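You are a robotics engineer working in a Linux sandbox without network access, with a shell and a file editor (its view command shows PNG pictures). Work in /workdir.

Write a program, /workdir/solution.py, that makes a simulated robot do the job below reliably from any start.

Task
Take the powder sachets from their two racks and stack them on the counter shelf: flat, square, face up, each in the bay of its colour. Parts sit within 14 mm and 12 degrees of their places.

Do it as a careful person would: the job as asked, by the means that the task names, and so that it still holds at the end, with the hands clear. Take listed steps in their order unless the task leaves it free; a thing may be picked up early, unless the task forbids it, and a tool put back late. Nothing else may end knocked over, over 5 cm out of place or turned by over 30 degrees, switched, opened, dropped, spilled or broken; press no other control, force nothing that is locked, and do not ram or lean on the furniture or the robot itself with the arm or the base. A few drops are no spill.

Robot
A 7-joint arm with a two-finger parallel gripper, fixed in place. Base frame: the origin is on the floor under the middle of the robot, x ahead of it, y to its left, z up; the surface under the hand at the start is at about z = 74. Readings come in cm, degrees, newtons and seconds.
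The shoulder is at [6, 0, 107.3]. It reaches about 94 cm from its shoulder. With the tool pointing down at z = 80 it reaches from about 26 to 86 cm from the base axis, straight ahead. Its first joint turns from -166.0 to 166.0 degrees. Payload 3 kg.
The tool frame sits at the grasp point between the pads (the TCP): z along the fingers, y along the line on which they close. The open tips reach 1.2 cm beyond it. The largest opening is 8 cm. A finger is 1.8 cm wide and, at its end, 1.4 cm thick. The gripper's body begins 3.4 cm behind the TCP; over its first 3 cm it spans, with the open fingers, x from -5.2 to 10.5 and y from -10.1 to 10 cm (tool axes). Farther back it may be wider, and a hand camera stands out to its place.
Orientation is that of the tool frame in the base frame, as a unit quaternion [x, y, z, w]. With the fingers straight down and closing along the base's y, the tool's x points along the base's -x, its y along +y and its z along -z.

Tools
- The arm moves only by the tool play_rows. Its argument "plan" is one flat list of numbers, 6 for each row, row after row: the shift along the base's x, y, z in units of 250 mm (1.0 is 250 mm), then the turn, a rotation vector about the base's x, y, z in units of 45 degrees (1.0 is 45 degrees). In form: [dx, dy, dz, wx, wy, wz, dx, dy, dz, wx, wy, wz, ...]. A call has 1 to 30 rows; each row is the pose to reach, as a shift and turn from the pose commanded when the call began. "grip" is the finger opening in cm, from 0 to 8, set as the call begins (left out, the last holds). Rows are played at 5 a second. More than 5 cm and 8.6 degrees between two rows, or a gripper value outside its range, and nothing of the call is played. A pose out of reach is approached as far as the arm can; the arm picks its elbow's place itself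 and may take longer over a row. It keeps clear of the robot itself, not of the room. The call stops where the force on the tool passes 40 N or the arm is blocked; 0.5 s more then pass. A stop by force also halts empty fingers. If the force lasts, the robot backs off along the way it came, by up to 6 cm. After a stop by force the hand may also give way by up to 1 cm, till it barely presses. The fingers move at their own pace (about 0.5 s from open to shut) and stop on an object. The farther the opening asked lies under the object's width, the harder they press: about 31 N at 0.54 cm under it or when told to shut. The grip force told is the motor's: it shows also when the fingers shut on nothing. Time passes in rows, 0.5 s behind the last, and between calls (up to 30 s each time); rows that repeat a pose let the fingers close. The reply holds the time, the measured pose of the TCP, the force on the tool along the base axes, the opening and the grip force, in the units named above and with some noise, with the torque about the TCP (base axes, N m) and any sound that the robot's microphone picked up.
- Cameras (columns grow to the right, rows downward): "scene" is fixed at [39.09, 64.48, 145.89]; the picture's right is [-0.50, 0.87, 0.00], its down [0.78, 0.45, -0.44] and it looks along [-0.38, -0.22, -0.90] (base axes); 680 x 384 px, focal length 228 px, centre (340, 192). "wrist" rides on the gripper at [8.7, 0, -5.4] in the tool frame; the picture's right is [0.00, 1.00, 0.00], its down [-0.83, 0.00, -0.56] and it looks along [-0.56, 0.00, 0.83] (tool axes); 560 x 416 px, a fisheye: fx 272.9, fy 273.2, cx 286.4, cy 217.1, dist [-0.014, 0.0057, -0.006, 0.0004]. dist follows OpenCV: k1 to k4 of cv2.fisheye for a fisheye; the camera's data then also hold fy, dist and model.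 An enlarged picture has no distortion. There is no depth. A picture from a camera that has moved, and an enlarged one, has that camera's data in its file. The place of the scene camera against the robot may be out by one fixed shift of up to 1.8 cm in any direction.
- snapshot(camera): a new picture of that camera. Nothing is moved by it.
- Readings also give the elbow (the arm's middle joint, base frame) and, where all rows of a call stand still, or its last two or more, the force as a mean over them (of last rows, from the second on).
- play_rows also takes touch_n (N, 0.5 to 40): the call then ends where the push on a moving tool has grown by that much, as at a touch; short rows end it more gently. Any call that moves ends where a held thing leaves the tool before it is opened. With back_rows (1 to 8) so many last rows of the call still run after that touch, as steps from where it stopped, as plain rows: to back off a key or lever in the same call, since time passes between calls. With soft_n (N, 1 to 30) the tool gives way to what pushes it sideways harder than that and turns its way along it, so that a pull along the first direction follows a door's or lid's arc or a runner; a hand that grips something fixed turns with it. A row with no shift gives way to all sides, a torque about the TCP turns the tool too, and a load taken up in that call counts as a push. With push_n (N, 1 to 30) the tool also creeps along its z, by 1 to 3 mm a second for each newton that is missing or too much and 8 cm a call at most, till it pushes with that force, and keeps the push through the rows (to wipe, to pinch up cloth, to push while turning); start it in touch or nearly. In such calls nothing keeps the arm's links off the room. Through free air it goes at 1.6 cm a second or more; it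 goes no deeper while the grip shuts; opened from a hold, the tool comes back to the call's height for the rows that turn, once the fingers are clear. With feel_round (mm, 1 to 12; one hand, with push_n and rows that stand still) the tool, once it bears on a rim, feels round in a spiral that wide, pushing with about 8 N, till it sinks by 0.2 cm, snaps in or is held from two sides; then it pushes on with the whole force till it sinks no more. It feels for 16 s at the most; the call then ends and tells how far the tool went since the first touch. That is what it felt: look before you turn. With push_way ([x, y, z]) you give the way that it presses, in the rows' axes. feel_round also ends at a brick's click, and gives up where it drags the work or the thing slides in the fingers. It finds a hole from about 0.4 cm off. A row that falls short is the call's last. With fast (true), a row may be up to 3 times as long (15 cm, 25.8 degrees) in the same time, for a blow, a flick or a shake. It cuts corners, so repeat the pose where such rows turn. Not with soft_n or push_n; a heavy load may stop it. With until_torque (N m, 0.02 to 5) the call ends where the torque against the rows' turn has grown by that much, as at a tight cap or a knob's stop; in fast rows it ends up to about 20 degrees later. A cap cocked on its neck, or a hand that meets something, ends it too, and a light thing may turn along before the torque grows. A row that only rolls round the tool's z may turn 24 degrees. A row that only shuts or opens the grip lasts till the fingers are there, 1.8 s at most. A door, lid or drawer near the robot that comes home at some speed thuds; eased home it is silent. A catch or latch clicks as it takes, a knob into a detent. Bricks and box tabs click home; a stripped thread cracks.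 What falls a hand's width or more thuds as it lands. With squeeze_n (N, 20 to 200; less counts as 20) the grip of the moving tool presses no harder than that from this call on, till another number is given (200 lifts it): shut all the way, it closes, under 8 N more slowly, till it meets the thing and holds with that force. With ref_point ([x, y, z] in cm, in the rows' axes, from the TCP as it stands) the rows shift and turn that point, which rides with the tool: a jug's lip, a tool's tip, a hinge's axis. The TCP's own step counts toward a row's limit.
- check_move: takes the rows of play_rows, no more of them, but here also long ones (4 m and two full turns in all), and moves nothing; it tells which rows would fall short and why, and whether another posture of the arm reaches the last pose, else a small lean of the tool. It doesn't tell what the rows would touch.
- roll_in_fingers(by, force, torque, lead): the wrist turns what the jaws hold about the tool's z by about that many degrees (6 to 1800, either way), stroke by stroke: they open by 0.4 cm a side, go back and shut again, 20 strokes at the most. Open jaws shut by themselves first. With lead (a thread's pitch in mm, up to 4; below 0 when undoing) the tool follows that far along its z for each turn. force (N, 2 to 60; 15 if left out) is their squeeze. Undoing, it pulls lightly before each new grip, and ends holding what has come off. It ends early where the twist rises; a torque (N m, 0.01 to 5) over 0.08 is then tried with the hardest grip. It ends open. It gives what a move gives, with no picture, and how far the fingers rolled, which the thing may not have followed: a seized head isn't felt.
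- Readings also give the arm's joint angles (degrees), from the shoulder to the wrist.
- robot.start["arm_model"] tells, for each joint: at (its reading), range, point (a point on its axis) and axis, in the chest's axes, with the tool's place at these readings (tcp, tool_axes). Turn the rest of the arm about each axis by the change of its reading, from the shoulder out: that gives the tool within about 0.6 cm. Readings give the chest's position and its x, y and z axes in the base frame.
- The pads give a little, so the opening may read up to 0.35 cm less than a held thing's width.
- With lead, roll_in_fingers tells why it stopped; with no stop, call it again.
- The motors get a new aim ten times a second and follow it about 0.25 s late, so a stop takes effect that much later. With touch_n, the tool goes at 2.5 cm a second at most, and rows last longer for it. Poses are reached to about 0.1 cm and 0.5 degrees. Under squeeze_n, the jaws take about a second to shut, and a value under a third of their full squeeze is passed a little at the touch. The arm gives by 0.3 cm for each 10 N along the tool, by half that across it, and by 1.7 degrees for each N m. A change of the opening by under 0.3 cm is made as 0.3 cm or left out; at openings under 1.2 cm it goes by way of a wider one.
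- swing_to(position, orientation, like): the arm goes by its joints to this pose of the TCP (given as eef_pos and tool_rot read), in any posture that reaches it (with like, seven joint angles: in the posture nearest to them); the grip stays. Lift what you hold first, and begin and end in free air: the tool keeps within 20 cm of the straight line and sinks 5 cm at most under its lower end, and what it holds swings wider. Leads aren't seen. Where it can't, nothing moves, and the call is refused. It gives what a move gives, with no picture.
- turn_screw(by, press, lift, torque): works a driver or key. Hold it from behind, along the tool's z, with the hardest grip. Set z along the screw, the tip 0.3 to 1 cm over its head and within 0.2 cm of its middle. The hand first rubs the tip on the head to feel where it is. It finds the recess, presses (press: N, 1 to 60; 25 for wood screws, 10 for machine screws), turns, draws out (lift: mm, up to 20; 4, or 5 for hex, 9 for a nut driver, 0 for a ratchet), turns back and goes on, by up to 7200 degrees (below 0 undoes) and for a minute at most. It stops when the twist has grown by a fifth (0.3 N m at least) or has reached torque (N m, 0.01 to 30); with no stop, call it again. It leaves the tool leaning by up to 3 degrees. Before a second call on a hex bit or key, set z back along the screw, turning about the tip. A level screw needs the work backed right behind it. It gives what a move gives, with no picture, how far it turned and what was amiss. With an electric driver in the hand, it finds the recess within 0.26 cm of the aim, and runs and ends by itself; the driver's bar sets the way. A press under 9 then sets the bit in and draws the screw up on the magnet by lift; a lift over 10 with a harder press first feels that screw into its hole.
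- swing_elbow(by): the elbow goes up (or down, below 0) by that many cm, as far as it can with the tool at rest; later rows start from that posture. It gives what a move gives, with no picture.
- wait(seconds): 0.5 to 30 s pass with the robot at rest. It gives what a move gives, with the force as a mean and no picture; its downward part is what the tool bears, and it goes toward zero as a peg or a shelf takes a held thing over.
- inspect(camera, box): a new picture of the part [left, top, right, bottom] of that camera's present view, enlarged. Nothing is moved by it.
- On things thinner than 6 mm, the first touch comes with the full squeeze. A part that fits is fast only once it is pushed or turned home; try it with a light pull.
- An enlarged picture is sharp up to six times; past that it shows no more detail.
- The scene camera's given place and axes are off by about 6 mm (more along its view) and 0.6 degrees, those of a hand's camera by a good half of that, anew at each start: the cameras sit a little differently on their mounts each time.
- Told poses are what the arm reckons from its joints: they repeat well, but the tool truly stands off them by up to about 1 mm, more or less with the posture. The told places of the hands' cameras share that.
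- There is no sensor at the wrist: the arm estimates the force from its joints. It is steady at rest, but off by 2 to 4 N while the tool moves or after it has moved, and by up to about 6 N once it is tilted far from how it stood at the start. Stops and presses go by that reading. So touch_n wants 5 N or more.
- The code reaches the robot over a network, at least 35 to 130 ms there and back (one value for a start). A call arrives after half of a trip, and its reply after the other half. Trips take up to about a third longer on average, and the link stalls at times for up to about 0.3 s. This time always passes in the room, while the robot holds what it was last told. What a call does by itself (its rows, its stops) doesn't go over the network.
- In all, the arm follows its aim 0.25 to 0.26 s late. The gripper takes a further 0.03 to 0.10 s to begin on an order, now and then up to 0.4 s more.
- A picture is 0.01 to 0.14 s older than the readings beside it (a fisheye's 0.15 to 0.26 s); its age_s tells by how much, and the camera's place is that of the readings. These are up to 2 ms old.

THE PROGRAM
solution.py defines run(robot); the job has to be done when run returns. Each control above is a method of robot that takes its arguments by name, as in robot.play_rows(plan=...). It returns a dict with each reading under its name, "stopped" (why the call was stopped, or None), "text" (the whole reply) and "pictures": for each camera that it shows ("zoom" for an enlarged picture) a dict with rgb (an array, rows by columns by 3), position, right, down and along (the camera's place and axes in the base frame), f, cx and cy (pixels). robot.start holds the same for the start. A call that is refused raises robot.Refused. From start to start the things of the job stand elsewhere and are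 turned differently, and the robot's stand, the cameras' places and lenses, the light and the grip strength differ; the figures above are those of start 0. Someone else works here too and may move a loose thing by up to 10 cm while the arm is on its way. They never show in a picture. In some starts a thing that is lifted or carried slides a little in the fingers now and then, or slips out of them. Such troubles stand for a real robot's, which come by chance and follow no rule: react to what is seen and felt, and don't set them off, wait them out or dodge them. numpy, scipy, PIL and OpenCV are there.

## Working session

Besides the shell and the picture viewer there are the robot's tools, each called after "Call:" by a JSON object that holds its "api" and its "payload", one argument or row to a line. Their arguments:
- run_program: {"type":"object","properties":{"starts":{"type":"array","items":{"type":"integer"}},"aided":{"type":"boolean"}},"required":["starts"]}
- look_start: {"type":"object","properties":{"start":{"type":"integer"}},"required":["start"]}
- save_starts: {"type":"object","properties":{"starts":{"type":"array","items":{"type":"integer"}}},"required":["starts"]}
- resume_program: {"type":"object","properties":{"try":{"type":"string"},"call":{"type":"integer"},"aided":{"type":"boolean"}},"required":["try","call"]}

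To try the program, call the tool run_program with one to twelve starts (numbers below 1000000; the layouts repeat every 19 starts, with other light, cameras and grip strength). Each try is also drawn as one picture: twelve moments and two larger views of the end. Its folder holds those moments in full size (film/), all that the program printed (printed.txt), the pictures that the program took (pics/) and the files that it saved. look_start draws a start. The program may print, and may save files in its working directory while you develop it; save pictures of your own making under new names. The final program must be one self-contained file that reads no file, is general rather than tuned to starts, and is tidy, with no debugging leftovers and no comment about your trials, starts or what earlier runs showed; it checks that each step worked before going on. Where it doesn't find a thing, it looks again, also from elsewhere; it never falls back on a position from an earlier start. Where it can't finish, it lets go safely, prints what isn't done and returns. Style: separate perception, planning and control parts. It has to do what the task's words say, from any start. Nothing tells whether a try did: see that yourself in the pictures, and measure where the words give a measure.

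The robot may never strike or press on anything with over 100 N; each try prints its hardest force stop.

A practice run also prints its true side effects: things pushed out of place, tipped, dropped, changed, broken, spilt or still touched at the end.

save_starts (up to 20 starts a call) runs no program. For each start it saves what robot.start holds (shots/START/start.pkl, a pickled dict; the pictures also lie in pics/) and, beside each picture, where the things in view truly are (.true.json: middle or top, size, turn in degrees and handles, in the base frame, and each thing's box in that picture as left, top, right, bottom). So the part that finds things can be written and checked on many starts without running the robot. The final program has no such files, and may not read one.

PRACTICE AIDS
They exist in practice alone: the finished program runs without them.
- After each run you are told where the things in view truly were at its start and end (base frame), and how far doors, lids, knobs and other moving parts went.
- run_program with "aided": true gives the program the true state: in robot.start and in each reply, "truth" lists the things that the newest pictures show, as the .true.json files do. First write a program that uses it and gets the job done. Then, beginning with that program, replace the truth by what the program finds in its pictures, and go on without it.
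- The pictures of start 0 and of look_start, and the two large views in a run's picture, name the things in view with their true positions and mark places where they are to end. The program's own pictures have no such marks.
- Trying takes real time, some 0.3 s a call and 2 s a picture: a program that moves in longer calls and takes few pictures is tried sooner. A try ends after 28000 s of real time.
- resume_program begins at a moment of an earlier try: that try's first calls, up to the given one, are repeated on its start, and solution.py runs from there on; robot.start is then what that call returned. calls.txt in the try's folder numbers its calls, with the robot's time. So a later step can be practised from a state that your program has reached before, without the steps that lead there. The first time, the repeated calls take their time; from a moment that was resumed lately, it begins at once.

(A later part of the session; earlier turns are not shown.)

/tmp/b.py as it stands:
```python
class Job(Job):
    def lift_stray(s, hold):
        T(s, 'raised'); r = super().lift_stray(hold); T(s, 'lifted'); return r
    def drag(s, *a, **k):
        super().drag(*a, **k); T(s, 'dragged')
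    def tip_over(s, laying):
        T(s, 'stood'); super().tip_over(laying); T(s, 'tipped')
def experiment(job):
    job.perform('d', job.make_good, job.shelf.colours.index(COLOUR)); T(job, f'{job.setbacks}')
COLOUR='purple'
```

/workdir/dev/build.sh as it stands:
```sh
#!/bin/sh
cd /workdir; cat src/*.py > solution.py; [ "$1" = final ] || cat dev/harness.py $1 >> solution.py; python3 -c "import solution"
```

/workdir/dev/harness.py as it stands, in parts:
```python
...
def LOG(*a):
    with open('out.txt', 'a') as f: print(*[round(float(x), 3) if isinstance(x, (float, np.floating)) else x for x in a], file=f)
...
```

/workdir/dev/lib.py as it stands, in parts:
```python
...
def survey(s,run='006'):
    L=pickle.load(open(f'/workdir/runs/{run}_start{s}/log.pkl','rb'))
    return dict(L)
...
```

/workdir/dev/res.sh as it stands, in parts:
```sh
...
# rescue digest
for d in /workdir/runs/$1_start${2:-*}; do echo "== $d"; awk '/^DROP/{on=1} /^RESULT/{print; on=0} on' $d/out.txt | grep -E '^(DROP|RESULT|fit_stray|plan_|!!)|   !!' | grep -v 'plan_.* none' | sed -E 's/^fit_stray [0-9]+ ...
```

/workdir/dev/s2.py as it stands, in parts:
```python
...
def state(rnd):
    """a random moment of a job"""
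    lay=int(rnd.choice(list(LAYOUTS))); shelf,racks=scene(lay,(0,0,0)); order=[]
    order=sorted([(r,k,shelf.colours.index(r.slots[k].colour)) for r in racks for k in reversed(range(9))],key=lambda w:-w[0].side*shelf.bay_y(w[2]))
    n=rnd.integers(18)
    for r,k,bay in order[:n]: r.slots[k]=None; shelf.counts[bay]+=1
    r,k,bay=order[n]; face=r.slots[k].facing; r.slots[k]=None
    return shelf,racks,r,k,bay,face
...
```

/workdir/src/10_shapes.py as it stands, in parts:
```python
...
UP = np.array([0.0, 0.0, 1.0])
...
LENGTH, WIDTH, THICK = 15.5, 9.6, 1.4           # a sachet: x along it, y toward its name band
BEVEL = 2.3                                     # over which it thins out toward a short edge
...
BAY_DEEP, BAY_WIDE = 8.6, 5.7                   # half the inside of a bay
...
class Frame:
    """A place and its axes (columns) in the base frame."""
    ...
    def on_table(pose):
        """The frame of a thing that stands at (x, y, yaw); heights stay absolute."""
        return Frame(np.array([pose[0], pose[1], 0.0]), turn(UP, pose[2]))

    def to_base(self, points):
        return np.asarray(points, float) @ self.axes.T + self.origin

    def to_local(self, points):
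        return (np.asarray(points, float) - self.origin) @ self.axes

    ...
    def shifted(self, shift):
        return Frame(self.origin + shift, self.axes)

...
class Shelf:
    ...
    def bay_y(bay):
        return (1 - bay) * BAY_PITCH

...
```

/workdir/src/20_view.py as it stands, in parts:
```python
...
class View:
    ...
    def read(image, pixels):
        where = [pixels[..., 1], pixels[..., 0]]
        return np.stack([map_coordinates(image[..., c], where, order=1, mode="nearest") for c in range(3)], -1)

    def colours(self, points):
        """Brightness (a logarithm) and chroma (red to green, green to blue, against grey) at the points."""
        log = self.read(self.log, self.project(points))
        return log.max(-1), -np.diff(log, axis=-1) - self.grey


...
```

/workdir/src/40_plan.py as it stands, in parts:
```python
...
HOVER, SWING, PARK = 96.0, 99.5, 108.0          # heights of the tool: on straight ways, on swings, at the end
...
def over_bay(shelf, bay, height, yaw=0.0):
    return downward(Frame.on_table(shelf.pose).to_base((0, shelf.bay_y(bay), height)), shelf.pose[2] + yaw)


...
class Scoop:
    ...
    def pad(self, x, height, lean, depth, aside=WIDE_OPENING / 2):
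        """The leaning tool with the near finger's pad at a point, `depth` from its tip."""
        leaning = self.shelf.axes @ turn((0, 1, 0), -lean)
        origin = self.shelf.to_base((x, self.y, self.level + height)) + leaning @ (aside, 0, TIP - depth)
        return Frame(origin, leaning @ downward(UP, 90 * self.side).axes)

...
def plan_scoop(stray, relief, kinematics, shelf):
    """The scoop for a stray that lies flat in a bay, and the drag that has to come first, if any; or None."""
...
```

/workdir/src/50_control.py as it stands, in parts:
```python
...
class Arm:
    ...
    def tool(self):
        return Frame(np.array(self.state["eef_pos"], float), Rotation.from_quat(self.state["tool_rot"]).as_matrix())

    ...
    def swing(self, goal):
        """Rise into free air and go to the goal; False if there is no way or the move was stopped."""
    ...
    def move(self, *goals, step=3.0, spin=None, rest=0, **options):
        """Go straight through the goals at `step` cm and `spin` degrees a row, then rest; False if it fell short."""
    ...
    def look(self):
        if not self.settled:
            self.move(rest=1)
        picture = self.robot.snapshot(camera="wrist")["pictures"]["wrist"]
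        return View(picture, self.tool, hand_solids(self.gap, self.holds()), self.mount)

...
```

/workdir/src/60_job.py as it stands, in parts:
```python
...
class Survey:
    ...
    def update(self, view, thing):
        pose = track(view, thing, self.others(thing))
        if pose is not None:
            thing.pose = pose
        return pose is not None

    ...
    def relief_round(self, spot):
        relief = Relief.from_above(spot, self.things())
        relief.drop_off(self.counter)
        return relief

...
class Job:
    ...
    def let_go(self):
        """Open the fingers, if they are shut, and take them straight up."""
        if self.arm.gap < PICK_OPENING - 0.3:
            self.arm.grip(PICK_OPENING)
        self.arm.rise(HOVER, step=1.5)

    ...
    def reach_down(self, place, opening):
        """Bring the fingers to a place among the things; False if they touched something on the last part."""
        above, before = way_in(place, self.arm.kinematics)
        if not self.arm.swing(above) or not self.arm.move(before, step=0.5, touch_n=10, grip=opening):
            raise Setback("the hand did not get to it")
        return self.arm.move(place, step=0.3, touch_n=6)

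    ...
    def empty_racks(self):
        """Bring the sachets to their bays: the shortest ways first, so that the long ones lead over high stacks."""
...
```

```bash
cd /workdir; for d in runs/03[0-9]* runs/04[0-4]* runs/05[5-9]* runs/06[0-3]*; do n=$(grep -cE '^plan_scoop [^n]' $d/out.txt 2>/dev/null); [ "${n:-0}" -gt 0 ] && { echo "== $d"; grep -E '^(plan_scoop [^n]|!! SET|RESULT)' $d/out.txt | sed -E 's/np.float64//g; s/Hold.*//' | cut -c1-70 | head -12; }; done | head -70; sed -n 1,60p dev/y7.py | cut -c1-220
```

```text
== runs/041_start3
plan_scoop 
!! SETBACK it fell and could not be brought to the shelf's lip
plan_scoop 
!! SETBACK it fell and could not be brought to the shelf's lip
plan_scoop 
!! SETBACK the hand did not get to it
plan_scoop 
!! SETBACK the hand did not get to it
plan_scoop 
!! SETBACK the hand did not get to it
plan_scoop 
!! SETBACK the hand did not get to it
== runs/042_start3
plan_scoop 
!! SETBACK it fell and could not be brought to the shelf's lip
plan_scoop 
!! SETBACK it fell and could not be brought to the shelf's lip
plan_scoop 
!! SETBACK it fell and could not be brought to the shelf's lip
plan_scoop 
!! SETBACK it fell and could not be brought to the shelf's lip
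plan_scoop 
!! SETBACK it fell and could not be brought to the shelf's lip
plan_scoop 
!! SETBACK it fell and could not be brought to the shelf's lip
== runs/044_start4
plan_scoop 
!! SETBACK it did not come up
plan_scoop 
== runs/056_start1
RESULT ok
!! SETBACK it fell and lies where the fingers can't get at it
RESULT FAIL it fell and lies where the fingers can't get at it
RESULT ok
RESULT ok
plan_scoop 
!! SETBACK it did not come up
plan_scoop 
!! SETBACK it did not come up
plan_scoop 
!! SETBACK it did not come up
plan_scoop 
== runs/056_start11
!! SETBACK it slipped back into its slot
RESULT ok
!! SETBACK the fingers met something on their way to it
!! SETBACK it did not come up
RESULT ok
RESULT ok
RESULT ok
plan_scoop 
!! SETBACK it did not come up
!! SETBACK the fingers met something on their way to it
!! SETBACK the fingers met something on their way to it
plan_scoop 
== runs/056_start14
RESULT ok
RESULT ok
plan_scoop 
RESULT ok
RESULT ok
!! SETBACK it did not come up
!! SETBACK it did not come up
!! SETBACK it did not come up
!! SETBACK it did not come up
!! SETBACK it did not come up
!! SETBACK it did not come up
!! SETBACK it did not come up
== runs/061_start11
OPEN, BEVEL, SCOOP = 8.0, 2.3, 9.0
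class Lever:
    def __init__(self, shelf, wall, y, level, span, side):
        self.corner = Frame(Frame.on_table(shelf.pose).to_base((wall, y, level)), turn(UP, shelf.pose[2]))
        self.upright, self.span, self.wall, self.level = downward(UP, shelf.pose[2] + 90 * side).axes, span, wall, level
        self.sink = 0.15 if level <= SHELF_FLOOR else -0.5
    def pad(self, x, z, lean=SCOOP, depth=0.0):
        leaning = turn(self.corner.axes[:, 1], -lean)
        point = self.corner.to_base((x - self.wall, 0, z - self.level))
        return Frame(point + leaning @ (OPEN / 2 * self.corner.axes[:, 0] + (TIP - depth) * UP), leaning @ self.upright)
    def bearing(self, slope, lean, depth, cut=0.0):
        sin = np.sin(np.radians(slope))
        return self.pad(self.wall + cut - self.span * np.cos(np.radians(slope)), self.level + self.span * sin + max(THICK / 2 - BEVEL * sin, self.sink), np.interp(slope, (7, 20, 40), (SCOOP, min(lean, 20), lean)), depth)
    def holding(self, lean, depth, cut=0.0):
        leaning = turn(self.corner.axes[:, 1], -lean)
        return Frame(self.corner.to_base((cut - 0.3, 0, self.sink)) + (self.span - depth) * leaning @ UP, leaning @ self.upright)
    def scoop(self, lean, c0=.25, c1=.75):
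        slopes = np.r_[0:16:2.5, 20:66 - lean:5]
        return [self.bearing(slope, lean, np.interp(slope + lean, (58, 75), (0.45, 2.5)), np.interp(slope, (0, 15), (c0, c1))) for slope in slopes] + [self.holding(lean, PINCH, c1 - .3)]
def true_stray(job):
    o = job.arm.robot.r.snapshot(camera='wrist'); job.arm.robot.n += 1; F = Frame.on_table(job.shelf.pose)
    c = [t for t in o['truth'] if 'sachet' in t['name'] and 'rack' not in t['name'] and abs(F.to_local(t['centre'])[1] - Shelf.bay_y(BAY)) < 5]
    t = max(c, key=lambda t: t['centre'][2])
    return F.to_local(t['centre'])
def experiment(job):
    arm, shelf = job.arm, job.shelf
    job.let_go(); F = lambda: Frame.on_table(shelf.pose)
    for lean in (20, 30):
        job.arm.swing(over_bay(shelf, BAY, SWING, 90)); job.survey.update(arm.look(), shelf)
        x, y, z = true_stray(job); LOG('TT stray', x, y, z)
        level = shelf.level(BAY)
        if shelf.counts[BAY] == 0:
            job.reach_down(downward(F().to_base((max(x - 5.4, -6.9), Shelf.bay_y(BAY), level + TIP)), shelf.pose[2] + 90), 0.0); T(job, 'pressed')
            arm.move(arm.tool.shifted((1.5 - x) * heading(shelf.pose[2])), step=.3, rest=1); T(job, 'dragged'); arm.rise(80, step=.5); T(job, 'off')
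            job.arm.swing(over_bay(shelf, BAY, SWING, 90)); job.survey.update(arm.look(), shelf)
        lever = Lever(shelf, BAY_DEEP, Shelf.bay_y(BAY), level, LENGTH, 1)
        if shelf.counts[BAY] == 0:
            way = [lever.pad(-6.7, 76.5), lever.pad(-7.33, 76.5), lever.pad(-7.1, level + .25)]
        else:
            z = max(level + .25, 76.87)
            way = [lever.pad(x - 9, z), lever.pad(-6.85, z), lever.pad(-7.0, z), lever.pad(-7.0, level + .25)]
        ok = job.reach_down(way[0], 8); T(job, f'down {ok}')
        for w in way[1:]: ok = arm.move(w, step=.3, rest=1); T(job, f'way {ok} {arm.tool.origin[2] - w.origin[2]:.2f}')
        path = lever.scoop(lean, .45, .95)
        arm.move(path[0], step=.2, rest=2); T(job, 'tight')
        for part in ([path[0].toward(path[1], .5)], path[1:2], path[2:3], path[3:4], path[4:6], path[6:8], path[8:-1], path[-1:]):
            arm.move(*part, step=.3); T(job)
        arm.grip(0); T(job, f'gap {arm.gap}')
        if not arm.holds(): arm.rise(HOVER); continue
        arm.move(arm.tool.shifted(3 * UP), step=1); T(job, 'lifted')
        arm.move(lever.holding(lean, PINCH, .3), step=.25, touch_n=6); T(job, 'stood')
        arm.grip(8); T(job, 'open')
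        back = [lever.bearing(slope, lean, np.interp(slope, (5, 10, 50), (-.5, .5, 2.2)), 0.2) for slope in np.arange(65 - lean, 4, -5)]
        for part in (back[:-4], back[-4:-1], back[-1:]):
            arm.move(*part, step=.6); T(job)
        arm.rise(HOVER); T(job, 'end')
```

```bash
cd /workdir; cat > dev/y13.py <<'E'
def truth(job, bay):
    o = job.arm.robot.r.snapshot(camera='wrist'); job.arm.robot.n += 1; F = Frame.on_table(job.shelf.pose)
    c = [t for t in o['truth'] if 'sachet' in t['name'] and 'rack' not in t['name'] and 'shelf' not in t['name'] and abs(F.to_local(t['centre'])[1] - Shelf.bay_y(bay)) < 5 and abs(F.to_local(t['centre'])[0]) < 9]
    sh = [t for t in o['truth'] if 'shelf' in t['name']]
    if not c: return None, 'unseen'
    t = max(c, key=lambda t: t['centre'][2]); p = F.to_local(t['centre'])
    return p, f"s[{p[0]:.2f} {p[2]:.1f}] t{t.get('tilt')} sh{F.to_local(sh[0]['centre'])[0]:.2f}" if sh else f"s[{p[0]:.2f} {p[2]:.1f}] t{t.get('tilt')}"
def experiment(job):
    arm, shelf = job.arm, job.shelf; bay = shelf.colours.index(COLOUR)
    job.let_go()
    for lean, tip, c0, c1, step in VARIANTS:
        for _ in range(3):
            arm.swing(over_bay(shelf, bay, SWING, 90)); job.survey.update(arm.look(), shelf)
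            p, w = truth(job, bay); F = Frame.on_table(shelf.pose)
            stray = Frame(F.to_base(p), F.axes @ np.diag([1., -1, -1]))
            scoop, path = plan_scoop(stray, job.survey.relief_round(stray.origin), arm.kinematics, shelf)
            if not path: break
            job.drag(path); job.let_go()
        scoop.lean = lean
        first = scoop.pad(BAY_DEEP - LENGTH, tip, lean, 0.0)
        def at(slope):
            sin, cos = np.sin(np.radians(slope)), np.cos(np.radians(slope))
            return scoop.pad(BAY_DEEP + np.interp(slope, (0, 10), (c0, c1)) - LENGTH * cos, LENGTH * sin + max(THICK / 2 - BEVEL * sin, scoop.foot), np.interp(slope, (7, 20), (lean, 20)), THICK / 2 - tip)
        ok = job.reach_down(first, 8.0) or arm.move(first, step=.1, touch_n=12)
        out = [f'V {lean} {tip} {c0} {c1} {step}: {w} | in {ok} {(arm.tool.origin - first.origin) @ F.axes} {truth(job, bay)[1]}']
        arm.move(at(0), step=.2, rest=2); out.append(f"{(arm.tool.origin - at(0).origin) @ F.axes} {truth(job, bay)[1]}")
        arm.move(*[at(s) for s in (2.5, 5, 7.5, 10, 12.5)], step=step); out.append(truth(job, bay)[1])
        LOG('TT', ' | '.join(out))
        moved = c1 if 't180' not in out[-1] and 't179' not in out[-1] else c0
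        arm.move(*[at(s).shifted((moved - np.interp(s, (0, 10), (c0, c1)) - .15) * F.axes[:, 0]) for s in (10, 5, 1.5)], step=.5, touch_n=10)
        arm.move(arm.tool.shifted(-(moved + .1) * F.axes[:, 0]), step=.3)
        job.let_go()
E
(cat dev/y13.py; echo "COLOUR='purple'; VARIANTS=[(10,.33,.2,.75,.8),(10,.33,.5,1.1,.8),(10,.15,.3,.9,.8),(5,.15,.3,.9,.8),(5,.15,.3,.9,.25),(15,.15,.3,.9,.8),(10,0.0,.3,.9,.8),(10,.33,.3,1.8,.8)]") > /tmp/b.py; python3 dev/mkres.py 069_start35 167 /tmp/b.py
```

```text
(no output)
```

Call:
{"api": "resume_program", "payload": {
  "try": "069_start35",
  "call": 167,
  "aided": true
}}

```text
start 35: the program ran to its end; ended at 585 s after 146 calls; force stops 3, the hardest at 41 N; side effects: none; picture: runs/074_start35/film.png
truly, at the start (base frame, cm): washing powder sachet middle [15.2, 48.8, 79.3], turned -45.0 degrees; washing powder sachet middle [17.4, 51.5, 79.3], turned -45.0 degrees; washing powder sachet middle [19.6, 54.3, 79.3], turned -45.0 degrees; washing powder sachet middle [21.8, 57.0, 79.3], turned -45.0 degrees; washing powder sachet middle [23.9, 59.8, 79.3], turned -45.0 degrees; washing powder sachet middle [26.1, 62.5, 79.3], turned -45.0 degrees; washing powder sachet middle [28.3, 65.2, 79.3], turned -45.0 degrees; washing powder sachet middle [30.5, 68.0, 79.3], turned -45.0 degrees; washing powder sachet middle [32.7, 70.7, 79.3], turned -45.0 degrees; washing powder sachet middle [56.4, 4.9, 79.3], turned 0.0 degrees; washing powder sachet middle [58.8, 7.4, 79.3], turned 0.0 degrees; washing powder sachet middle [61.3, 9.9, 79.3], turned 0.0 degrees; washing powder sachet middle [63.7, 12.4, 79.3], turned 0.0 degrees; washing powder sachet middle [66.2, 14.9, 79.3], turned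 0.0 degrees; washing powder sachet middle [68.6, 17.4, 79.3], turned 0.0 degrees; washing powder sachet middle [71.1, 20.0, 79.3], turned 0.0 degrees
truly, at the end (base frame, cm): washing powder sachet middle [38.0, 47.4, 78.4], turned 137.0 degrees; washing powder sachet middle [17.5, 51.6, 79.3], turned -53.0 degrees; washing powder sachet middle [19.7, 54.4, 79.3], turned -53.0 degrees; washing powder sachet middle [21.8, 57.1, 79.3], turned -53.0 degrees; washing powder sachet middle [38.3, 47.3, 77.0], turned 137.0 degrees; washing powder sachet middle [26.2, 62.6, 79.3], turned -53.0 degrees; washing powder sachet middle [38.7, 47.1, 75.5], turned -45.0 degrees; washing powder sachet middle [30.5, 68.1, 79.3], turned -53.0 degrees; washing powder sachet middle [48.6, 38.8, 75.5], turned 137.0 degrees; washing powder sachet middle [56.3, 29.4, 78.4], turned -43.0 degrees; washing powder sachet middle [58.9, 7.4, 79.3], turned 167.0 degrees; washing powder sachet middle [61.3, 9.9, 79.3], turned 167.0 degrees; washing powder sachet middle [63.7, 12.5, 79.3], turned 167.0 degrees; washing powder sachet middle [56.8, 30.2, 77.0], turned -44.0 degrees; washing powder sachet middle [68.6, 17.5, 79.3], turned 167.0 degrees; washing powder sachet middle [56.5, 30.1, 75.5], turned -44.0 degrees
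```

```bash
cd /workdir; d=$(ls -d runs/*_start* | tail -1); grep -E '^TT|!!' $d/out.txt | sed -E 's/ +/ /g'; tail -5 $d/printed.txt
```

```text
TT V 10 0.33 0.2 0.75 0.8: s[0.69 75.5] t180 | in True [0.02 0.01 0.36] s[0.76 76.1] t174 | [-0.23 -0. -0.06] s[0.83 75.5] t180 | s[0.90 75.5] t180
TT V 10 0.33 0.5 1.1 0.8: s[0.72 75.5] t180 | in True [-0.02 0.02 0.05] s[0.79 75.5] t180 | [-0.03 -0.03 -0.03] s[1.14 75.5] t180 | s[1.21 75.5] t180
TT V 10 0.15 0.3 0.9 0.8: s[0.71 75.5] t180 | in True [-0.01 -0.01 0.19] s[0.78 75.5] t180 | [-0.2 -0.04 0.07] s[0.93 75.5] t180 | s[1.63 75.5] t180
TT V 5 0.15 0.3 0.9 0.8: s[0.68 75.5] t180 | in False [-0.11 -0. 0.59] s[0.75 75.5] t180 | [ 0.01 -0.05 0.47] s[1.17 75.4] t180 | s[1.46 75.5] t180
TT V 5 0.15 0.3 0.9 0.25: s[0.70 75.5] t180 | in False [-0.02 0.01 0.8 ] s[0.77 75.7] t178 | [-0.29 0.01 0.69] s[0.77 75.6] t179 | s[1.47 75.5] t180
TT V 15 0.15 0.3 0.9 0.8: s[0.75 75.5] t180 | in False [-0.52 0.01 2.02] s[0.75 75.5] t180 | [-0.76 0.1 1.72] s[0.75 75.5] t180 | s[2.02 75.5] t180
TT V 10 0.0 0.3 0.9 0.8: s[0.77 75.5] t180 | in False [-0.4 -0.06 2.03] s[0.77 75.5] t180 | [-0.67 0.01 1.74] s[0.77 75.5] t180 | s[1.90 75.5] t180
TT V 10 0.33 0.3 1.8 0.8: s[0.77 75.5] t180 | in True [-0.04 0.01 0.12] s[0.77 75.5] t180 | [-0.15 -0. -0.07] s[0.91 75.5] t180 | s[1.34 75.5] t180
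```

```bash
cd /workdir; ls runs/074_start35/pics | grep wrist.png | head -40 | tr '\n' ' '; grep -vE 'best_fit| T | pic' runs/074_start35/out.txt | sed -E 's/ q \[[^]]*\]//' | cut -c1-150 | sed -n 1,45p
```

```text
204_wrist.png 205_wrist.png 216_wrist.png 217_wrist.png 224_wrist.png 227_wrist.png 229_wrist.png 235_wrist.png 236_wrist.png 243_wrist.png 245_wrist.png 248_wrist.png 254_wrist.png 255_wrist.png 262_wrist.png 264_wrist.png 266_wrist.png 273_wrist.png 274_wrist.png 281_wrist.png 283_wrist.png 285_wrist.png 291_wrist.png 292_wrist.png 299_wrist.png 301_wrist.png 303_wrist.png 310_wrist.png 311_wrist.png 317_wrist.png 319_wrist.png 321_wrist.png 328_wrist.png 329_wrist.png 336_wrist.png 338_wrist.png 340_wrist.png 346_wrist.png 347_wrist.png 353_wrist.png    #168 swing 276.3 [44.31, 35.93, 99.54] F [1.1, 0.5, -1.6] g 2.3 0.1 
plan_scoop False [-3.2 -0.7 77. ] Hold(face=np.float64(-1.0), span=15.5, depth=2.0, offset=0.0, doubt=1.5)
   #172 swing 279.3 [42.41, 33.12, 99.52] F [3.2, -0.1, -1.8] g 2.3 0.1 
   #173 play_ 285.9 [42.38, 32.98, 84.84] F [1.1, 1.8, -0.8] g 3.49 0.0 
   #174 play_ 287.0 [42.34, 32.98, 83.39] F [2.4, -0.2, -1.4] g 3.49 0.1 
   #175 play_ 291.0 [42.37, 33.03, 78.43] F [0.8, 0.8, -0.6] g 3.49 0.1 
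   #176 play_ 294.3 [42.44, 33.08, 77.44] F [1.0, -0.3, 0.1] g 3.49 0.1 stopped in row 14: the force on the tool changed by as much as was ask
   #177 play_ 296.0 [43.34, 34.06, 77.37] F [-1.1, -3.8, 7.6] g 3.56 2.4 
   #178 play_ 299.2 [43.38, 34.06, 95.75] F [2.1, 0.0, -1.6] g 3.49 0.1 
   #179 swing 300.1 [44.35, 35.98, 99.58] F [1.1, -0.6, -1.6] g 3.49 0.1 
plan_scoop True [-3.2 -0.7 77. ] Hold(face=np.float64(-1.0), span=15.5, depth=2.0, offset=0.0, doubt=1.5)
   #183 swing 306.9 [42.03, 32.66, 99.52] F [2.6, 1.8, -1.8] g 3.49 0.2 
   #184 play_ 313.5 [41.95, 32.61, 84.85] F [1.9, -0.4, -1.0] g 7.99 0.0 
   #185 play_ 315.2 [41.93, 32.67, 81.9] F [1.3, 0.9, -0.8] g 7.99 0.1 
   #186 play_ 318.3 [42.28, 32.97, 78.79] F [1.1, -1.2, 1.1] g 7.99 0.1 stopped in row 13: the force on the tool changed by as much as was ask
   #187 play_ 322.7 [42.59, 33.28, 77.37] F [0.0, 0.5, 7.4] g 7.99 0.0 
   #189 play_ 323.7 [42.61, 33.28, 76.95] F [0.5, 0.8, -0.9] g 7.99 0.1 stopped in row 3: the force on the tool passed its limit at 40 N (the  stops s
   #191 play_ 325.4 [43.35, 33.96, 80.16] F [1.7, 1.3, 0.0] g 7.99 0.1  stops so far: 1, the hardest at 40 N
TT V 10 0.33 0.2 0.75 0.8: s[0.69 75.5] t180 | in True [0.02 0.01 0.36] s[0.76 76.1] t174 | [-0.23 -0.   -0.06] s[0.83 75.5] t180 | s[0.90 75.5] t180
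   #193 play_ 327.6 [42.65, 33.41, 77.49] F [1.5, 2.3, 3.6] g 7.99 0.1  stops so far: 1, the hardest at 40 N
   #194 play_ 328.6 [42.53, 33.32, 77.5] F [4.6, 4.4, 2.5] g 7.94 0.1  stops so far: 1, the hardest at 40 N
   #195 play_ 331.7 [42.48, 33.14, 95.86] F [0.6, 1.8, -2.7] g 7.99 0.0  stops so far: 1, the hardest at 40 N
   #196 swing 336.7 [44.35, 35.99, 99.51] F [1.5, 0.7, -1.3] g 7.99 0.1  stops so far: 1, the hardest at 40 N
   #197 play_ 337.4 [44.35, 35.98, 99.49] F [1.4, 0.7, -1.8] g 7.99 0.1  stops so far: 1, the hardest at 40 N
plan_scoop True [-3.2 -0.8 77. ] Hold(face=np.float64(-1.0), span=15.5, depth=2.0, offset=0.0, doubt=1.5)
   #200 swing 343.6 [42.16, 32.64, 99.5] F [1.9, 2.0, -1.9] g 7.99 0.1  stops so far: 1, the hardest at 40 N
   #201 play_ 350.2 [42.12, 32.68, 84.87] F [2.4, 1.5, 0.3] g 7.99 0.2  stops so far: 1, the hardest at 40 N
   #202 play_ 351.9 [42.16, 32.65, 81.95] F [2.1, 0.3, -1.5] g 7.99 0.1  stops so far: 1, the hardest at 40 N
   #203 play_ 355.0 [42.49, 32.99, 78.76] F [0.8, 1.1, -0.5] g 7.99 0.2 stopped in row 13: the force on the tool changed by as much as was ask stops s
   #204 play_ 359.2 [42.73, 33.24, 77.06] F [1.4, -0.7, -1.4] g 7.99 0.1  stops so far: 1, the hardest at 40 N
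   #206 play_ 360.8 [43.15, 33.6, 76.98] F [-0.1, -0.9, -1.9] g 7.99 0.0  stops so far: 1, the hardest at 40 N
   #208 play_ 362.5 [43.82, 34.31, 80.13] F [1.0, 0.8, -2.2] g 7.99 0.0  stops so far: 1, the hardest at 40 N
TT V 10 0.33 0.5 1.1 0.8: s[0.72 75.5] t180 | in True [-0.02  0.02  0.05] s[0.79 75.5] t180 | [-0.03 -0.03 -0.03] s[1.14 75.5] t180 | s[1.21 75.5] t18
   #210 play_ 364.7 [43.04, 33.55, 77.45] F [1.8, -0.3, 2.4] g 7.99 0.2  stops so far: 1, the hardest at 40 N
   #211 play_ 365.9 [42.8, 33.27, 77.47] F [4.9, 4.7, -0.7] g 7.9 0.0  stops so far: 1, the hardest at 40 N
   #212 play_ 369.1 [42.58, 33.1, 95.87] F [2.0, 0.3, -1.1] g 7.99 0.0  stops so far: 1, the hardest at 40 N
   #213 swing 374.0 [44.41, 36.06, 99.48] F [1.6, 0.0, -1.7] g 7.99 0.1  stops so far: 1, the hardest at 40 N
   #214 play_ 374.7 [44.4, 36.06, 99.47] F [1.6, 0.1, -1.6] g 7.99 0.0  stops so far: 1, the hardest at 40 N
plan_scoop True [-3.2 -0.7 77. ] Hold(face=np.float64(-1.0), span=15.5, depth=2.0, offset=0.0, doubt=1.5)
   #217 swing 380.9 [42.15, 32.69, 99.51] F [3.0, 0.6, -0.8] g 7.99 0.0  stops so far: 1, the hardest at 40 N
   #218 play_ 387.4 [42.12, 32.79, 84.68] F [1.9, 1.1, -0.9] g 7.99 0.1  stops so far: 1, the hardest at 40 N
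   #219 play_ 389.2 [42.17, 32.77, 81.75] F [1.5, 2.1, -1.4] g 7.99 0.1  stops so far: 1, the hardest at 40 N
   #220 play_ 392.2 [42.43, 33.1, 78.78] F [2.1, 0.5, -0.7] g 7.99 0.1 stopped in row 12: the force on the tool changed by as much as was ask stops so
   #221 play_ 396.8 [42.76, 33.34, 77.02] F [1.9, -0.8, 1.0] g 7.99 0.1  stops so far: 1, the hardest at 40 N
   #223 play_ 398.4 [42.93, 33.46, 76.9] F [-4.8, -5.2, 6.0] g 7.99 0.1  stops so far: 1, the hardest at 40 N
```

```bash
cd /workdir; python3 - <<'E'
import cv2,numpy as np
ims=[cv2.imread(f'runs/074_start35/pics/{n}_wrist.png') for n in (224,227,243,245)]
print([i.shape for i in ims])
ims=[cv2.resize(i[130:400,60:560],None,fx=1.5,fy=1.5,interpolation=cv2.INTER_CUBIC) for i in ims]
cv2.imwrite('/tmp/m.png',np.vstack([np.hstack(ims[:2]),np.hstack(ims[2:])]))
E
grep -n "" runs/074_start35/calls.txt | sed -n '203,210p' | cut -c1-120
```

```text
[(416, 560, 3), (416, 560, 3), (416, 560, 3), (416, 560, 3)]
203:203 355.0 s play_rows
204:204 359.2 s play_rows
205:205 359.3 s snapshot
206:206 360.8 s play_rows
207:207 360.9 s snapshot
208:208 362.5 s play_rows
209:209 362.6 s snapshot
210:210 364.7 s play_rows
```

View /tmp/m.png

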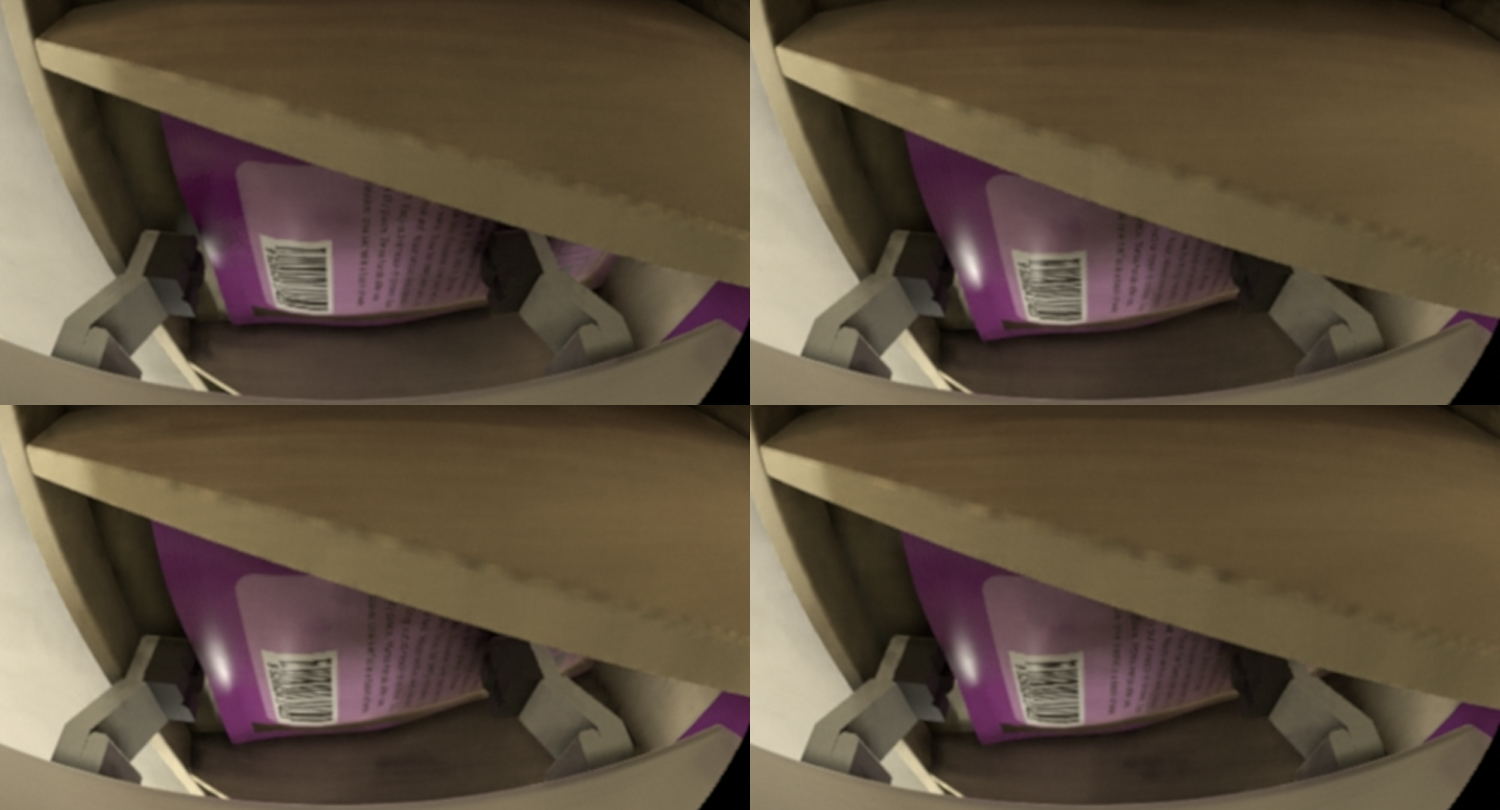

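```bash
cd /workdir; python3 - <<'E'
s=open('dev/y13.py').read()
i=s.index('        scoop.lean = lean')
s=s[:i].replace('lean, tip, c0, c1, step in VARIANTS','lean, tip, x0, groups, step in VARIANTS').replace("s[{p[0]:.2f} {p[2]:.1f}]","s[{p[0]:.2f} {p[2]:.2f}]")+'''        P = lambda dx, dz, l=0: scoop.pad(BAY_DEEP - LENGTH + x0 + dx, tip + dz, lean + l, 0.0)
        first = P(0, 0)
        ok = job.reach_down(first.shifted(2.2 * UP), 8.0); a = arm.move(first, step=.15, touch_n=8, rest=1)
        E = lambda g: f"e{((arm.tool.origin - g.origin) @ F.axes)[[0, 2]]} F{(np.array(arm.state['force']) @ F.axes)[[0, 2]].round(0)} {truth(job, bay)[1]}"
        out = [f'V {lean} {tip} {x0} {step}: {w} | in {ok} {a} ' + E(first)]
        for g in groups:
            arm.move(*[P(*q) for q in g], step=step); out.append(f'{g[-1]} ' + E(P(*g[-1])))
        LOG('TT', '\\nTT     '.join(out))
        moved = truth(job, bay)[0][0] - .75
        moved = min(moved, groups[-1][-1][0])
        job.let_go()
        if moved > .3:
            job.reach_down(scoop.pad(-5.5, 1.2, 10, 0.).shifted(.3 * UP), 8.); arm.move(scoop.pad(-7.0, 1.3, 10, 0.), step=.3); job.let_go()
'''
open('dev/y14.py','w').write(s)
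E
(cat dev/y14.py; echo "COLOUR='purple'; S=[[(.3,0)],[(.5,.15)],[(.7,.35)],[(.85,.65)],[(1.,1.1)],[(1.1,1.8)]]; C=[sum(S,[])]; VARIANTS=[(9,.42,.05,S,.3),(9,.42,.05,C,.3),(9,.3,.05,S,.3),(9,.3,.05,C,.3),(9,.3,.05,[[(.3,0),(.7,.35),(1.1,1.8)]],1.5)]") > /tmp/b.py; python3 dev/mkres.py 069_start35 167 /tmp/b.py
```

```text
(no output)
```

Call:
{"api": "resume_program", "payload": {
  "try": "069_start35",
  "call": 167,
  "aided": true
}}

```text
start 35: the program ran to its end; ended at 516 s after 119 calls; force stops 0; side effects: none; picture: runs/075_start35/film.png
truly, at the start (base frame, cm): washing powder sachet middle [15.2, 48.8, 79.3], turned -45.0 degrees; washing powder sachet middle [17.4, 51.5, 79.3], turned -45.0 degrees; washing powder sachet middle [19.6, 54.3, 79.3], turned -45.0 degrees; washing powder sachet middle [21.8, 57.0, 79.3], turned -45.0 degrees; washing powder sachet middle [23.9, 59.8, 79.3], turned -45.0 degrees; washing powder sachet middle [26.1, 62.5, 79.3], turned -45.0 degrees; washing powder sachet middle [28.3, 65.2, 79.3], turned -45.0 degrees; washing powder sachet middle [30.5, 68.0, 79.3], turned -45.0 degrees; washing powder sachet middle [32.7, 70.7, 79.3], turned -45.0 degrees; washing powder sachet middle [56.4, 4.9, 79.3], turned 0.0 degrees; washing powder sachet middle [58.8, 7.4, 79.3], turned 0.0 degrees; washing powder sachet middle [61.3, 9.9, 79.3], turned 0.0 degrees; washing powder sachet middle [63.7, 12.4, 79.3], turned 0.0 degrees; washing powder sachet middle [66.2, 14.9, 79.3], turned 0.0 degrees; washing powder sachet middle [68.6, 17.4, 79.3], turned 0.0 degrees; washing powder sachet middle [71.1, 20.0, 79.3], turned 0.0 degrees
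truly, at the end (base frame, cm): washing powder sachet middle [36.1, 45.7, 78.4], turned 136.0 degrees; washing powder sachet middle [17.5, 51.6, 79.3], turned -53.0 degrees; washing powder sachet middle [19.7, 54.4, 79.3], turned -53.0 degrees; washing powder sachet middle [21.8, 57.1, 79.3], turned -53.0 degrees; washing powder sachet middle [36.4, 45.7, 77.0], turned 136.0 degrees; washing powder sachet middle [26.2, 62.6, 79.3], turned -53.0 degrees; washing powder sachet middle [36.7, 45.4, 75.5], turned -46.0 degrees; washing powder sachet middle [30.5, 68.1, 79.3], turned -53.0 degrees; washing powder sachet middle [46.1, 36.6, 75.5], turned 136.0 degrees; washing powder sachet middle [54.0, 27.3, 78.4], turned -45.0 degrees; washing powder sachet middle [58.9, 7.4, 79.3], turned 167.0 degrees; washing powder sachet middle [61.3, 9.9, 79.3], turned 167.0 degrees; washing powder sachet middle [63.7, 12.5, 79.3], turned 167.0 degrees; washing powder sachet middle [54.6, 28.1, 77.0], turned -45.0 degrees; washing powder sachet middle [68.6, 17.5, 79.3], turned 167.0 degrees; washing powder sachet middle [54.3, 28.0, 75.5], turned -45.0 degrees
```

```bash
cd /workdir; d=$(ls -d runs/*_start* | tail -1); grep -E '^TT|!!' $d/out.txt | sed -E 's/ +/ /g'; tail -5 $d/printed.txt
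```

```text
TT V 9 0.42 0.05 0.3: s[0.68 75.50] t180 | in True False e[-0.05 0.41] F[1. 1.] s[0.68 76.00] t174
TT (0.3, 0) e[-0.16 0.32] F[-7. 9.] s[0.75 76.00] t174
TT (0.5, 0.15) e[-0.07 0.18] F[-9. 12.] s[1.03 76.00] t175
TT (0.7, 0.35) e[-0.11 -0.02] F[-11. 13.] s[1.17 76.00] t175
TT (0.85, 0.65) e[ 0.1 -0.28] F[-8. 9.] s[1.53 76.00] t175
TT (1.0, 1.1) e[ 0.26 -0.22] F[ 0. -2.] s[1.53 75.50] t180
TT (1.1, 1.8) e[-0.01 -0.01] F[ 2. -2.] s[1.53 75.50] t180
TT V 9 0.42 0.05 0.3: s[0.76 75.50] t180 | in True False e[0.01 0.47] F[1. 0.] s[0.76 75.90] t176
TT (1.1, 1.8) e[-0.02 -0.03] F[ 1. -3.] s[0.76 75.50] t180
TT V 9 0.3 0.05 0.3: s[0.73 75.50] t180 | in True False e[-0.02 0.6 ] F[2. 1.] s[0.73 76.00] t175
TT (0.3, 0) e[-0.21 0.42] F[-7. 13.] s[0.80 76.00] t175
TT (0.5, 0.15) e[-0.05 0.25] F[-11. 20.] s[1.09 76.00] t175
TT (0.7, 0.35) e[-0.08 0.05] F[-12. 21.] s[1.23 75.90] t175
TT (0.85, 0.65) e[ 0.06 -0.24] F[-8. 16.] s[1.58 76.00] t175
TT (1.0, 1.1) e[ 0.08 -0.49] F[-5. 3.] s[1.58 76.00] t175
TT (1.1, 1.8) e[ 0.2 -0.12] F[ 2. -2.] s[1.58 75.50] t180
TT V 9 0.3 0.05 0.3: s[0.76 75.50] t180 | in True False e[-0.08 0.58] F[1. 1.] s[0.69 76.00] t175
TT (1.1, 1.8) e[ 0.01 -0.12] F[ 3. -3.] s[1.18 75.50] t180
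TT V 9 0.3 0.05 1.5: s[0.80 75.50] t180 | in True False e[0. 0.55] F[0. 0.] s[0.66 76.00] t175
TT (1.1, 1.8) e[ 0.01 -0.07] F[ 1. -3.] s[0.94 75.50] t180
```

```bash
cd /workdir; sed -i 's/ok = job.reach_down(first.shifted(2.2 \* UP), 8.0); a = arm.move(first, step=.15, touch_n=8, rest=1)/ok = job.reach_down(first, 8.0); a = ok or arm.move(first, step=.1, touch_n=12)/' dev/y14.py
(cat dev/y14.py; echo "COLOUR='purple'; S=[[(.2,0.05)],[(.35,.2)],[(.5,.4)],[(.65,.7)],[(.8,1.1)],[(1.,1.8)]]; R=[[(.15,.1,1)],[(.25,.3,3)],[(.35,.55,6)],[(.45,.9,12)],[(.6,1.4,15)],[(.8,2.2,15)]]; C=[sum(S,[])]; D=[sum(R,[])]; VARIANTS=[(10,.33,-.03,S,.3),(10,.33,-.03,C,.3),(10,.33,-.03,R,.3),(10,.33,-.03,D,.3),(8,.33,-.08,S,.3),(8,.33,-.08,D,.3)]") > /tmp/b.py; python3 dev/mkres.py 069_start35 167 /tmp/b.py
```

```text
(no output)
```

Call:
{"api": "resume_program", "payload": {
  "try": "069_start35",
  "call": 167,
  "aided": true
}}

```text
start 35: the program ran to its end; ended at 491 s after 123 calls; force stops 1, the hardest at 75 N; side effects: none; picture: runs/076_start35/film.png
truly, at the start (base frame, cm): washing powder sachet middle [15.2, 48.8, 79.3], turned -45.0 degrees; washing powder sachet middle [17.4, 51.5, 79.3], turned -45.0 degrees; washing powder sachet middle [19.6, 54.3, 79.3], turned -45.0 degrees; washing powder sachet middle [21.8, 57.0, 79.3], turned -45.0 degrees; washing powder sachet middle [23.9, 59.8, 79.3], turned -45.0 degrees; washing powder sachet middle [26.1, 62.5, 79.3], turned -45.0 degrees; washing powder sachet middle [28.3, 65.2, 79.3], turned -45.0 degrees; washing powder sachet middle [30.5, 68.0, 79.3], turned -45.0 degrees; washing powder sachet middle [32.7, 70.7, 79.3], turned -45.0 degrees; washing powder sachet middle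 [56.4, 4.9, 79.3], turned 0.0 degrees; washing powder sachet middle [58.8, 7.4, 79.3], turned 0.0 degrees; washing powder sachet middle [61.3, 9.9, 79.3], turned 0.0 degrees; washing powder sachet middle [63.7, 12.4, 79.3], turned 0.0 degrees; washing powder sachet middle [66.2, 14.9, 79.3], turned 0.0 degrees; washing powder sachet middle [68.6, 17.4, 79.3], turned 0.0 degrees; washing powder sachet middle [71.1, 20.0, 79.3], turned 0.0 degrees
truly, at the end (base frame, cm): washing powder sachet middle [36.0, 45.6, 78.4], turned 135.0 degrees; washing powder sachet middle [17.5, 51.6, 79.3], turned -53.0 degrees; washing powder sachet middle [19.7, 54.4, 79.3], turned -53.0 degrees; washing powder sachet middle [21.8, 57.1, 79.3], turned -53.0 degrees; washing powder sachet middle [36.3, 45.6, 77.0], turned 136.0 degrees; washing powder sachet middle [26.2, 62.6, 79.3], turned -53.0 degrees; washing powder sachet middle [36.7, 45.3, 75.5], turned -47.0 degrees; washing powder sachet middle [30.5, 68.1, 79.3], turned -53.0 degrees; washing powder sachet middle [46.0, 36.9, 75.5], turned 135.0 degrees; washing powder sachet middle [53.8, 27.1, 78.4], turned -45.0 degrees; washing powder sachet middle [58.9, 7.4, 79.3], turned 167.0 degrees; washing powder sachet middle [61.3, 9.9, 79.3], turned 167.0 degrees; washing powder sachet middle [63.7, 12.5, 79.3], turned 167.0 degrees; washing powder sachet middle [54.3, 27.9, 77.0], turned -45.0 degrees; washing powder sachet middle [68.6, 17.5, 79.3], turned 167.0 degrees; washing powder sachet middle [54.0, 27.8, 75.5], turned -45.0 degrees
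```

```bash
cd /workdir; d=$(ls -d runs/*_start* | tail -1); grep -E '^TT|!!' $d/out.txt | sed -E 's/ +/ /g'; tail -5 $d/printed.txt
```

```text
TT V 10 0.33 -0.03 0.3: s[0.68 75.50] t180 | in True True e[-0.04 0.06] F[-0. 1.] s[0.75 75.50] t180
TT (0.2, 0.05) e[-0.06 -0.04] F[-1. -1.] s[0.89 75.50] t180
TT (0.35, 0.2) e[0.03 0.06] F[-0. -2.] s[1.03 75.50] t180
TT (0.5, 0.4) e[ 0.05 -0.04] F[-1. -1.] s[1.17 75.50] t180
TT (0.65, 0.7) e[-0.07 -0.01] F[ 1. -2.] s[1.17 75.50] t180
TT (0.8, 1.1) e[0.09 0.02] F[ 1. -2.] s[1.03 75.50] t180
TT (1.0, 1.8) e[-0.02 0. ] F[ 2. -2.] s[0.96 75.50] t180
TT V 10 0.33 -0.03 0.3: s[0.68 75.50] t180 | in False True e[-0.06 0.09] F[ 3. -1.] s[0.76 75.50] t180
TT (1.0, 1.8) e[ 0.04 -0.06] F[ 0. -2.] s[0.97 75.50] t180
TT V 10 0.33 -0.03 0.3: s[0.72 75.50] t180 | in False True e[0. 0.] F[ 2. -1.] s[0.79 75.50] t180
TT (0.15, 0.1, 1) e[-0.12 -0.02] F[ 1. -2.] s[0.79 75.50] t180
TT (0.25, 0.3, 3) e[0.1 0.11] F[ 0. -2.] s[1.08 75.50] t180
TT (0.35, 0.55, 6) e[ 0. -0.04] F[ 1. -2.] s[1.08 75.50] t180
TT (0.45, 0.9, 12) e[-0. -0.04] F[ 3. -2.] s[1.08 75.50] t180
TT (0.6, 1.4, 15) e[-0.03 0.04] F[ 2. -2.] s[1.00 75.50] t180
TT (0.8, 2.2, 15) e[0.01 0.01] F[ 3. -3.] s[1.00 75.50] t180
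TT V 10 0.33 -0.03 0.3: s[0.74 75.50] t180 | in False True e[-0.02 0.08] F[ 2. -0.] s[0.74 75.50] t180
TT (0.8, 2.2, 15) e[ 0.01 -0.04] F[ 1. -2.] s[0.89 75.50] t180
TT V 8 0.33 -0.08 0.3: s[0.78 75.50] t180 | in True True e[-0.01 0.02] F[ 2. -1.] s[0.78 75.50] t180
TT (0.2, 0.05) e[-0.13 -0.02] F[-1. -1.] s[0.78 75.50] t180
TT (0.35, 0.2) e[ 0.07 -0.03] F[-2. -1.] s[0.99 75.50] t180
TT (0.5, 0.4) e[-0. -0.01] F[-0. -2.] s[1.06 75.50] t180
TT (0.65, 0.7) e[0.03 0.02] F[-1. -1.] s[1.21 75.50] t180
TT (0.8, 1.1) e[0.01 0.03] F[ 0. -1.] s[0.99 75.50] t180
TT (1.0, 1.8) e[-0.07 -0.07] F[ 2. -1.] s[0.92 75.50] t180
TT V 8 0.33 -0.08 0.3: s[0.72 75.50] t180 | in False False e[-0.29 1.65] F[1. 0.] s[0.72 75.50] t180
TT (0.8, 2.2, 15) e[-0.08 -2.63] F[1. 1.] s[0.72 75.80] t177
```

```bash
cd /workdir; python3 - <<'E'
s=open('dev/y14.py').read()
s=s.replace("    job.let_go()\n    for lean","    job.let_go(); job.closed={bay}; job.empty_racks(); LOG('TT', shelf.counts)\n    for lean")
s=s.replace("        for g in groups:","        for g in groups if abs(arm.tool.origin[2] - first.origin[2]) < .25 else []:")
s=s.replace("step=step); out","step=step, touch_n=25 if step < .5 else None); out") if 0 else s
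open('dev/y15.py','w').write(s)
E
(cat dev/y15.py; echo "COLOUR='purple'; A=[[(.23,0),(.38,.65),(.54,1.3),(.7,2.)]]; B=[[(.3,0),(.55,.3),(.8,.9),(1.,2.)]]; VARIANTS=[(10,.33,-.03,A,.8),(10,.33,-.03,B,.8),(10,.25,-.03,A,.8),(10,.25,-.03,B,.8),(11.5,.3,.0,A,.8),(11.5,.3,0.,B,.8),(8,.22,-.03,A,.8),(8,.22,-.03,B,.8)]") > /tmp/b.py; python3 dev/mkres.py 069_start35 167 /tmp/b.py
```

```text
(no output)
```

Call:
{"api": "resume_program", "payload": {
  "try": "069_start35",
  "call": 167,
  "aided": true
}}

```text
start 35: the program crashed; ended at 492 s after 132 calls; force stops 0; side effects: none; picture: runs/077_start35/film.png
truly, at the start (base frame, cm): washing powder sachet middle [15.2, 48.8, 79.3], turned -45.0 degrees; washing powder sachet middle [17.4, 51.5, 79.3], turned -45.0 degrees; washing powder sachet middle [19.6, 54.3, 79.3], turned -45.0 degrees; washing powder sachet middle [21.8, 57.0, 79.3], turned -45.0 degrees; washing powder sachet middle [23.9, 59.8, 79.3], turned -45.0 degrees; washing powder sachet middle [26.1, 62.5, 79.3], turned -45.0 degrees; washing powder sachet middle [28.3, 65.2, 79.3], turned -45.0 degrees; washing powder sachet middle [30.5, 68.0, 79.3], turned -45.0 degrees; washing powder sachet middle [32.7, 70.7, 79.3], turned -45.0 degrees; washing powder sachet middle [56.4, 4.9, 79.3], turned 0.0 degrees; washing powder sachet middle [58.8, 7.4, 79.3], turned 0.0 degrees; washing powder sachet middle [61.3, 9.9, 79.3], turned 0.0 degrees; washing powder sachet middle [63.7, 12.4, 79.3], turned 0.0 degrees; washing powder sachet middle [66.2, 14.9, 79.3], turned 0.0 degrees; washing powder sachet middle [68.6, 17.4, 79.3], turned 0.0 degrees; washing powder sachet middle [71.1, 20.0, 79.3], turned 0.0 degrees
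truly, at the end (base frame, cm): washing powder sachet middle [17.6, 51.7, 79.3], turned 48.0 degrees; washing powder sachet middle [53.3, 26.7, 82.7], turned -45.0 degrees; washing powder sachet middle [21.9, 57.2, 79.3], turned 48.0 degrees; washing powder sachet middle [53.5, 27.1, 81.3], turned -45.0 degrees; washing powder sachet middle [44.7, 35.4, 75.5], turned 136.0 degrees; washing powder sachet middle [35.5, 44.9, 81.3], turned 136.0 degrees; washing powder sachet middle [61.3, 10.0, 79.3], turned 159.0 degrees; washing powder sachet middle [35.8, 45.1, 79.9], turned 135.0 degrees; washing powder sachet middle [68.6, 17.5, 79.3], turned 159.0 degrees; washing powder sachet middle [73.5, 22.5, 79.3], turned 159.0 degrees; washing powder sachet middle [39.3, 40.8, 79.6], turned 139.0 degrees; counter shelf middle [44.3, 35.8, 79.5], turned -45.0 degrees; slotted sachet rack middle [66.2, 15.0, 76.7], turned -44.0 degrees; leaflet middle [74.4, 54.1, 87.3], turned -51.0 degrees; slotted sachet rack middle [24.1, 59.9, 76.7], turned -38.0 degrees
Traceback (most recent call last):
  File "solution.py", line 1917, in run
    experiment(restore(Spy(robot)))
    ~~~~~~~~~~^^^^^^^^^^^^^^^^^^^^^
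  File "solution.py", line 1933, in experiment
    scoop, path = plan_scoop(stray, job.survey.relief_round(stray.origin), arm.kinematics, shelf)
    ^^^^^^^^^^^
TypeError: cannot unpack non-iterable NoneType object
```

```bash
cd /workdir; d=$(ls -d runs/*_start* | tail -1); grep -E '^TT|!!' $d/out.txt | sed -E 's/ +/ /g'; tail -5 $d/printed.txt
```

```text
!! SETBACK it slipped back into its slot
TT [6, 0, 6]
    ~~~~~~~~~~^^^^^^^^^^^^^^^^^^^^^
  File "solution.py", line 1933, in experiment
    scoop, path = plan_scoop(stray, job.survey.relief_round(stray.origin), arm.kinematics, shelf)
    ^^^^^^^^^^^
TypeError: cannot unpack non-iterable NoneType object
```

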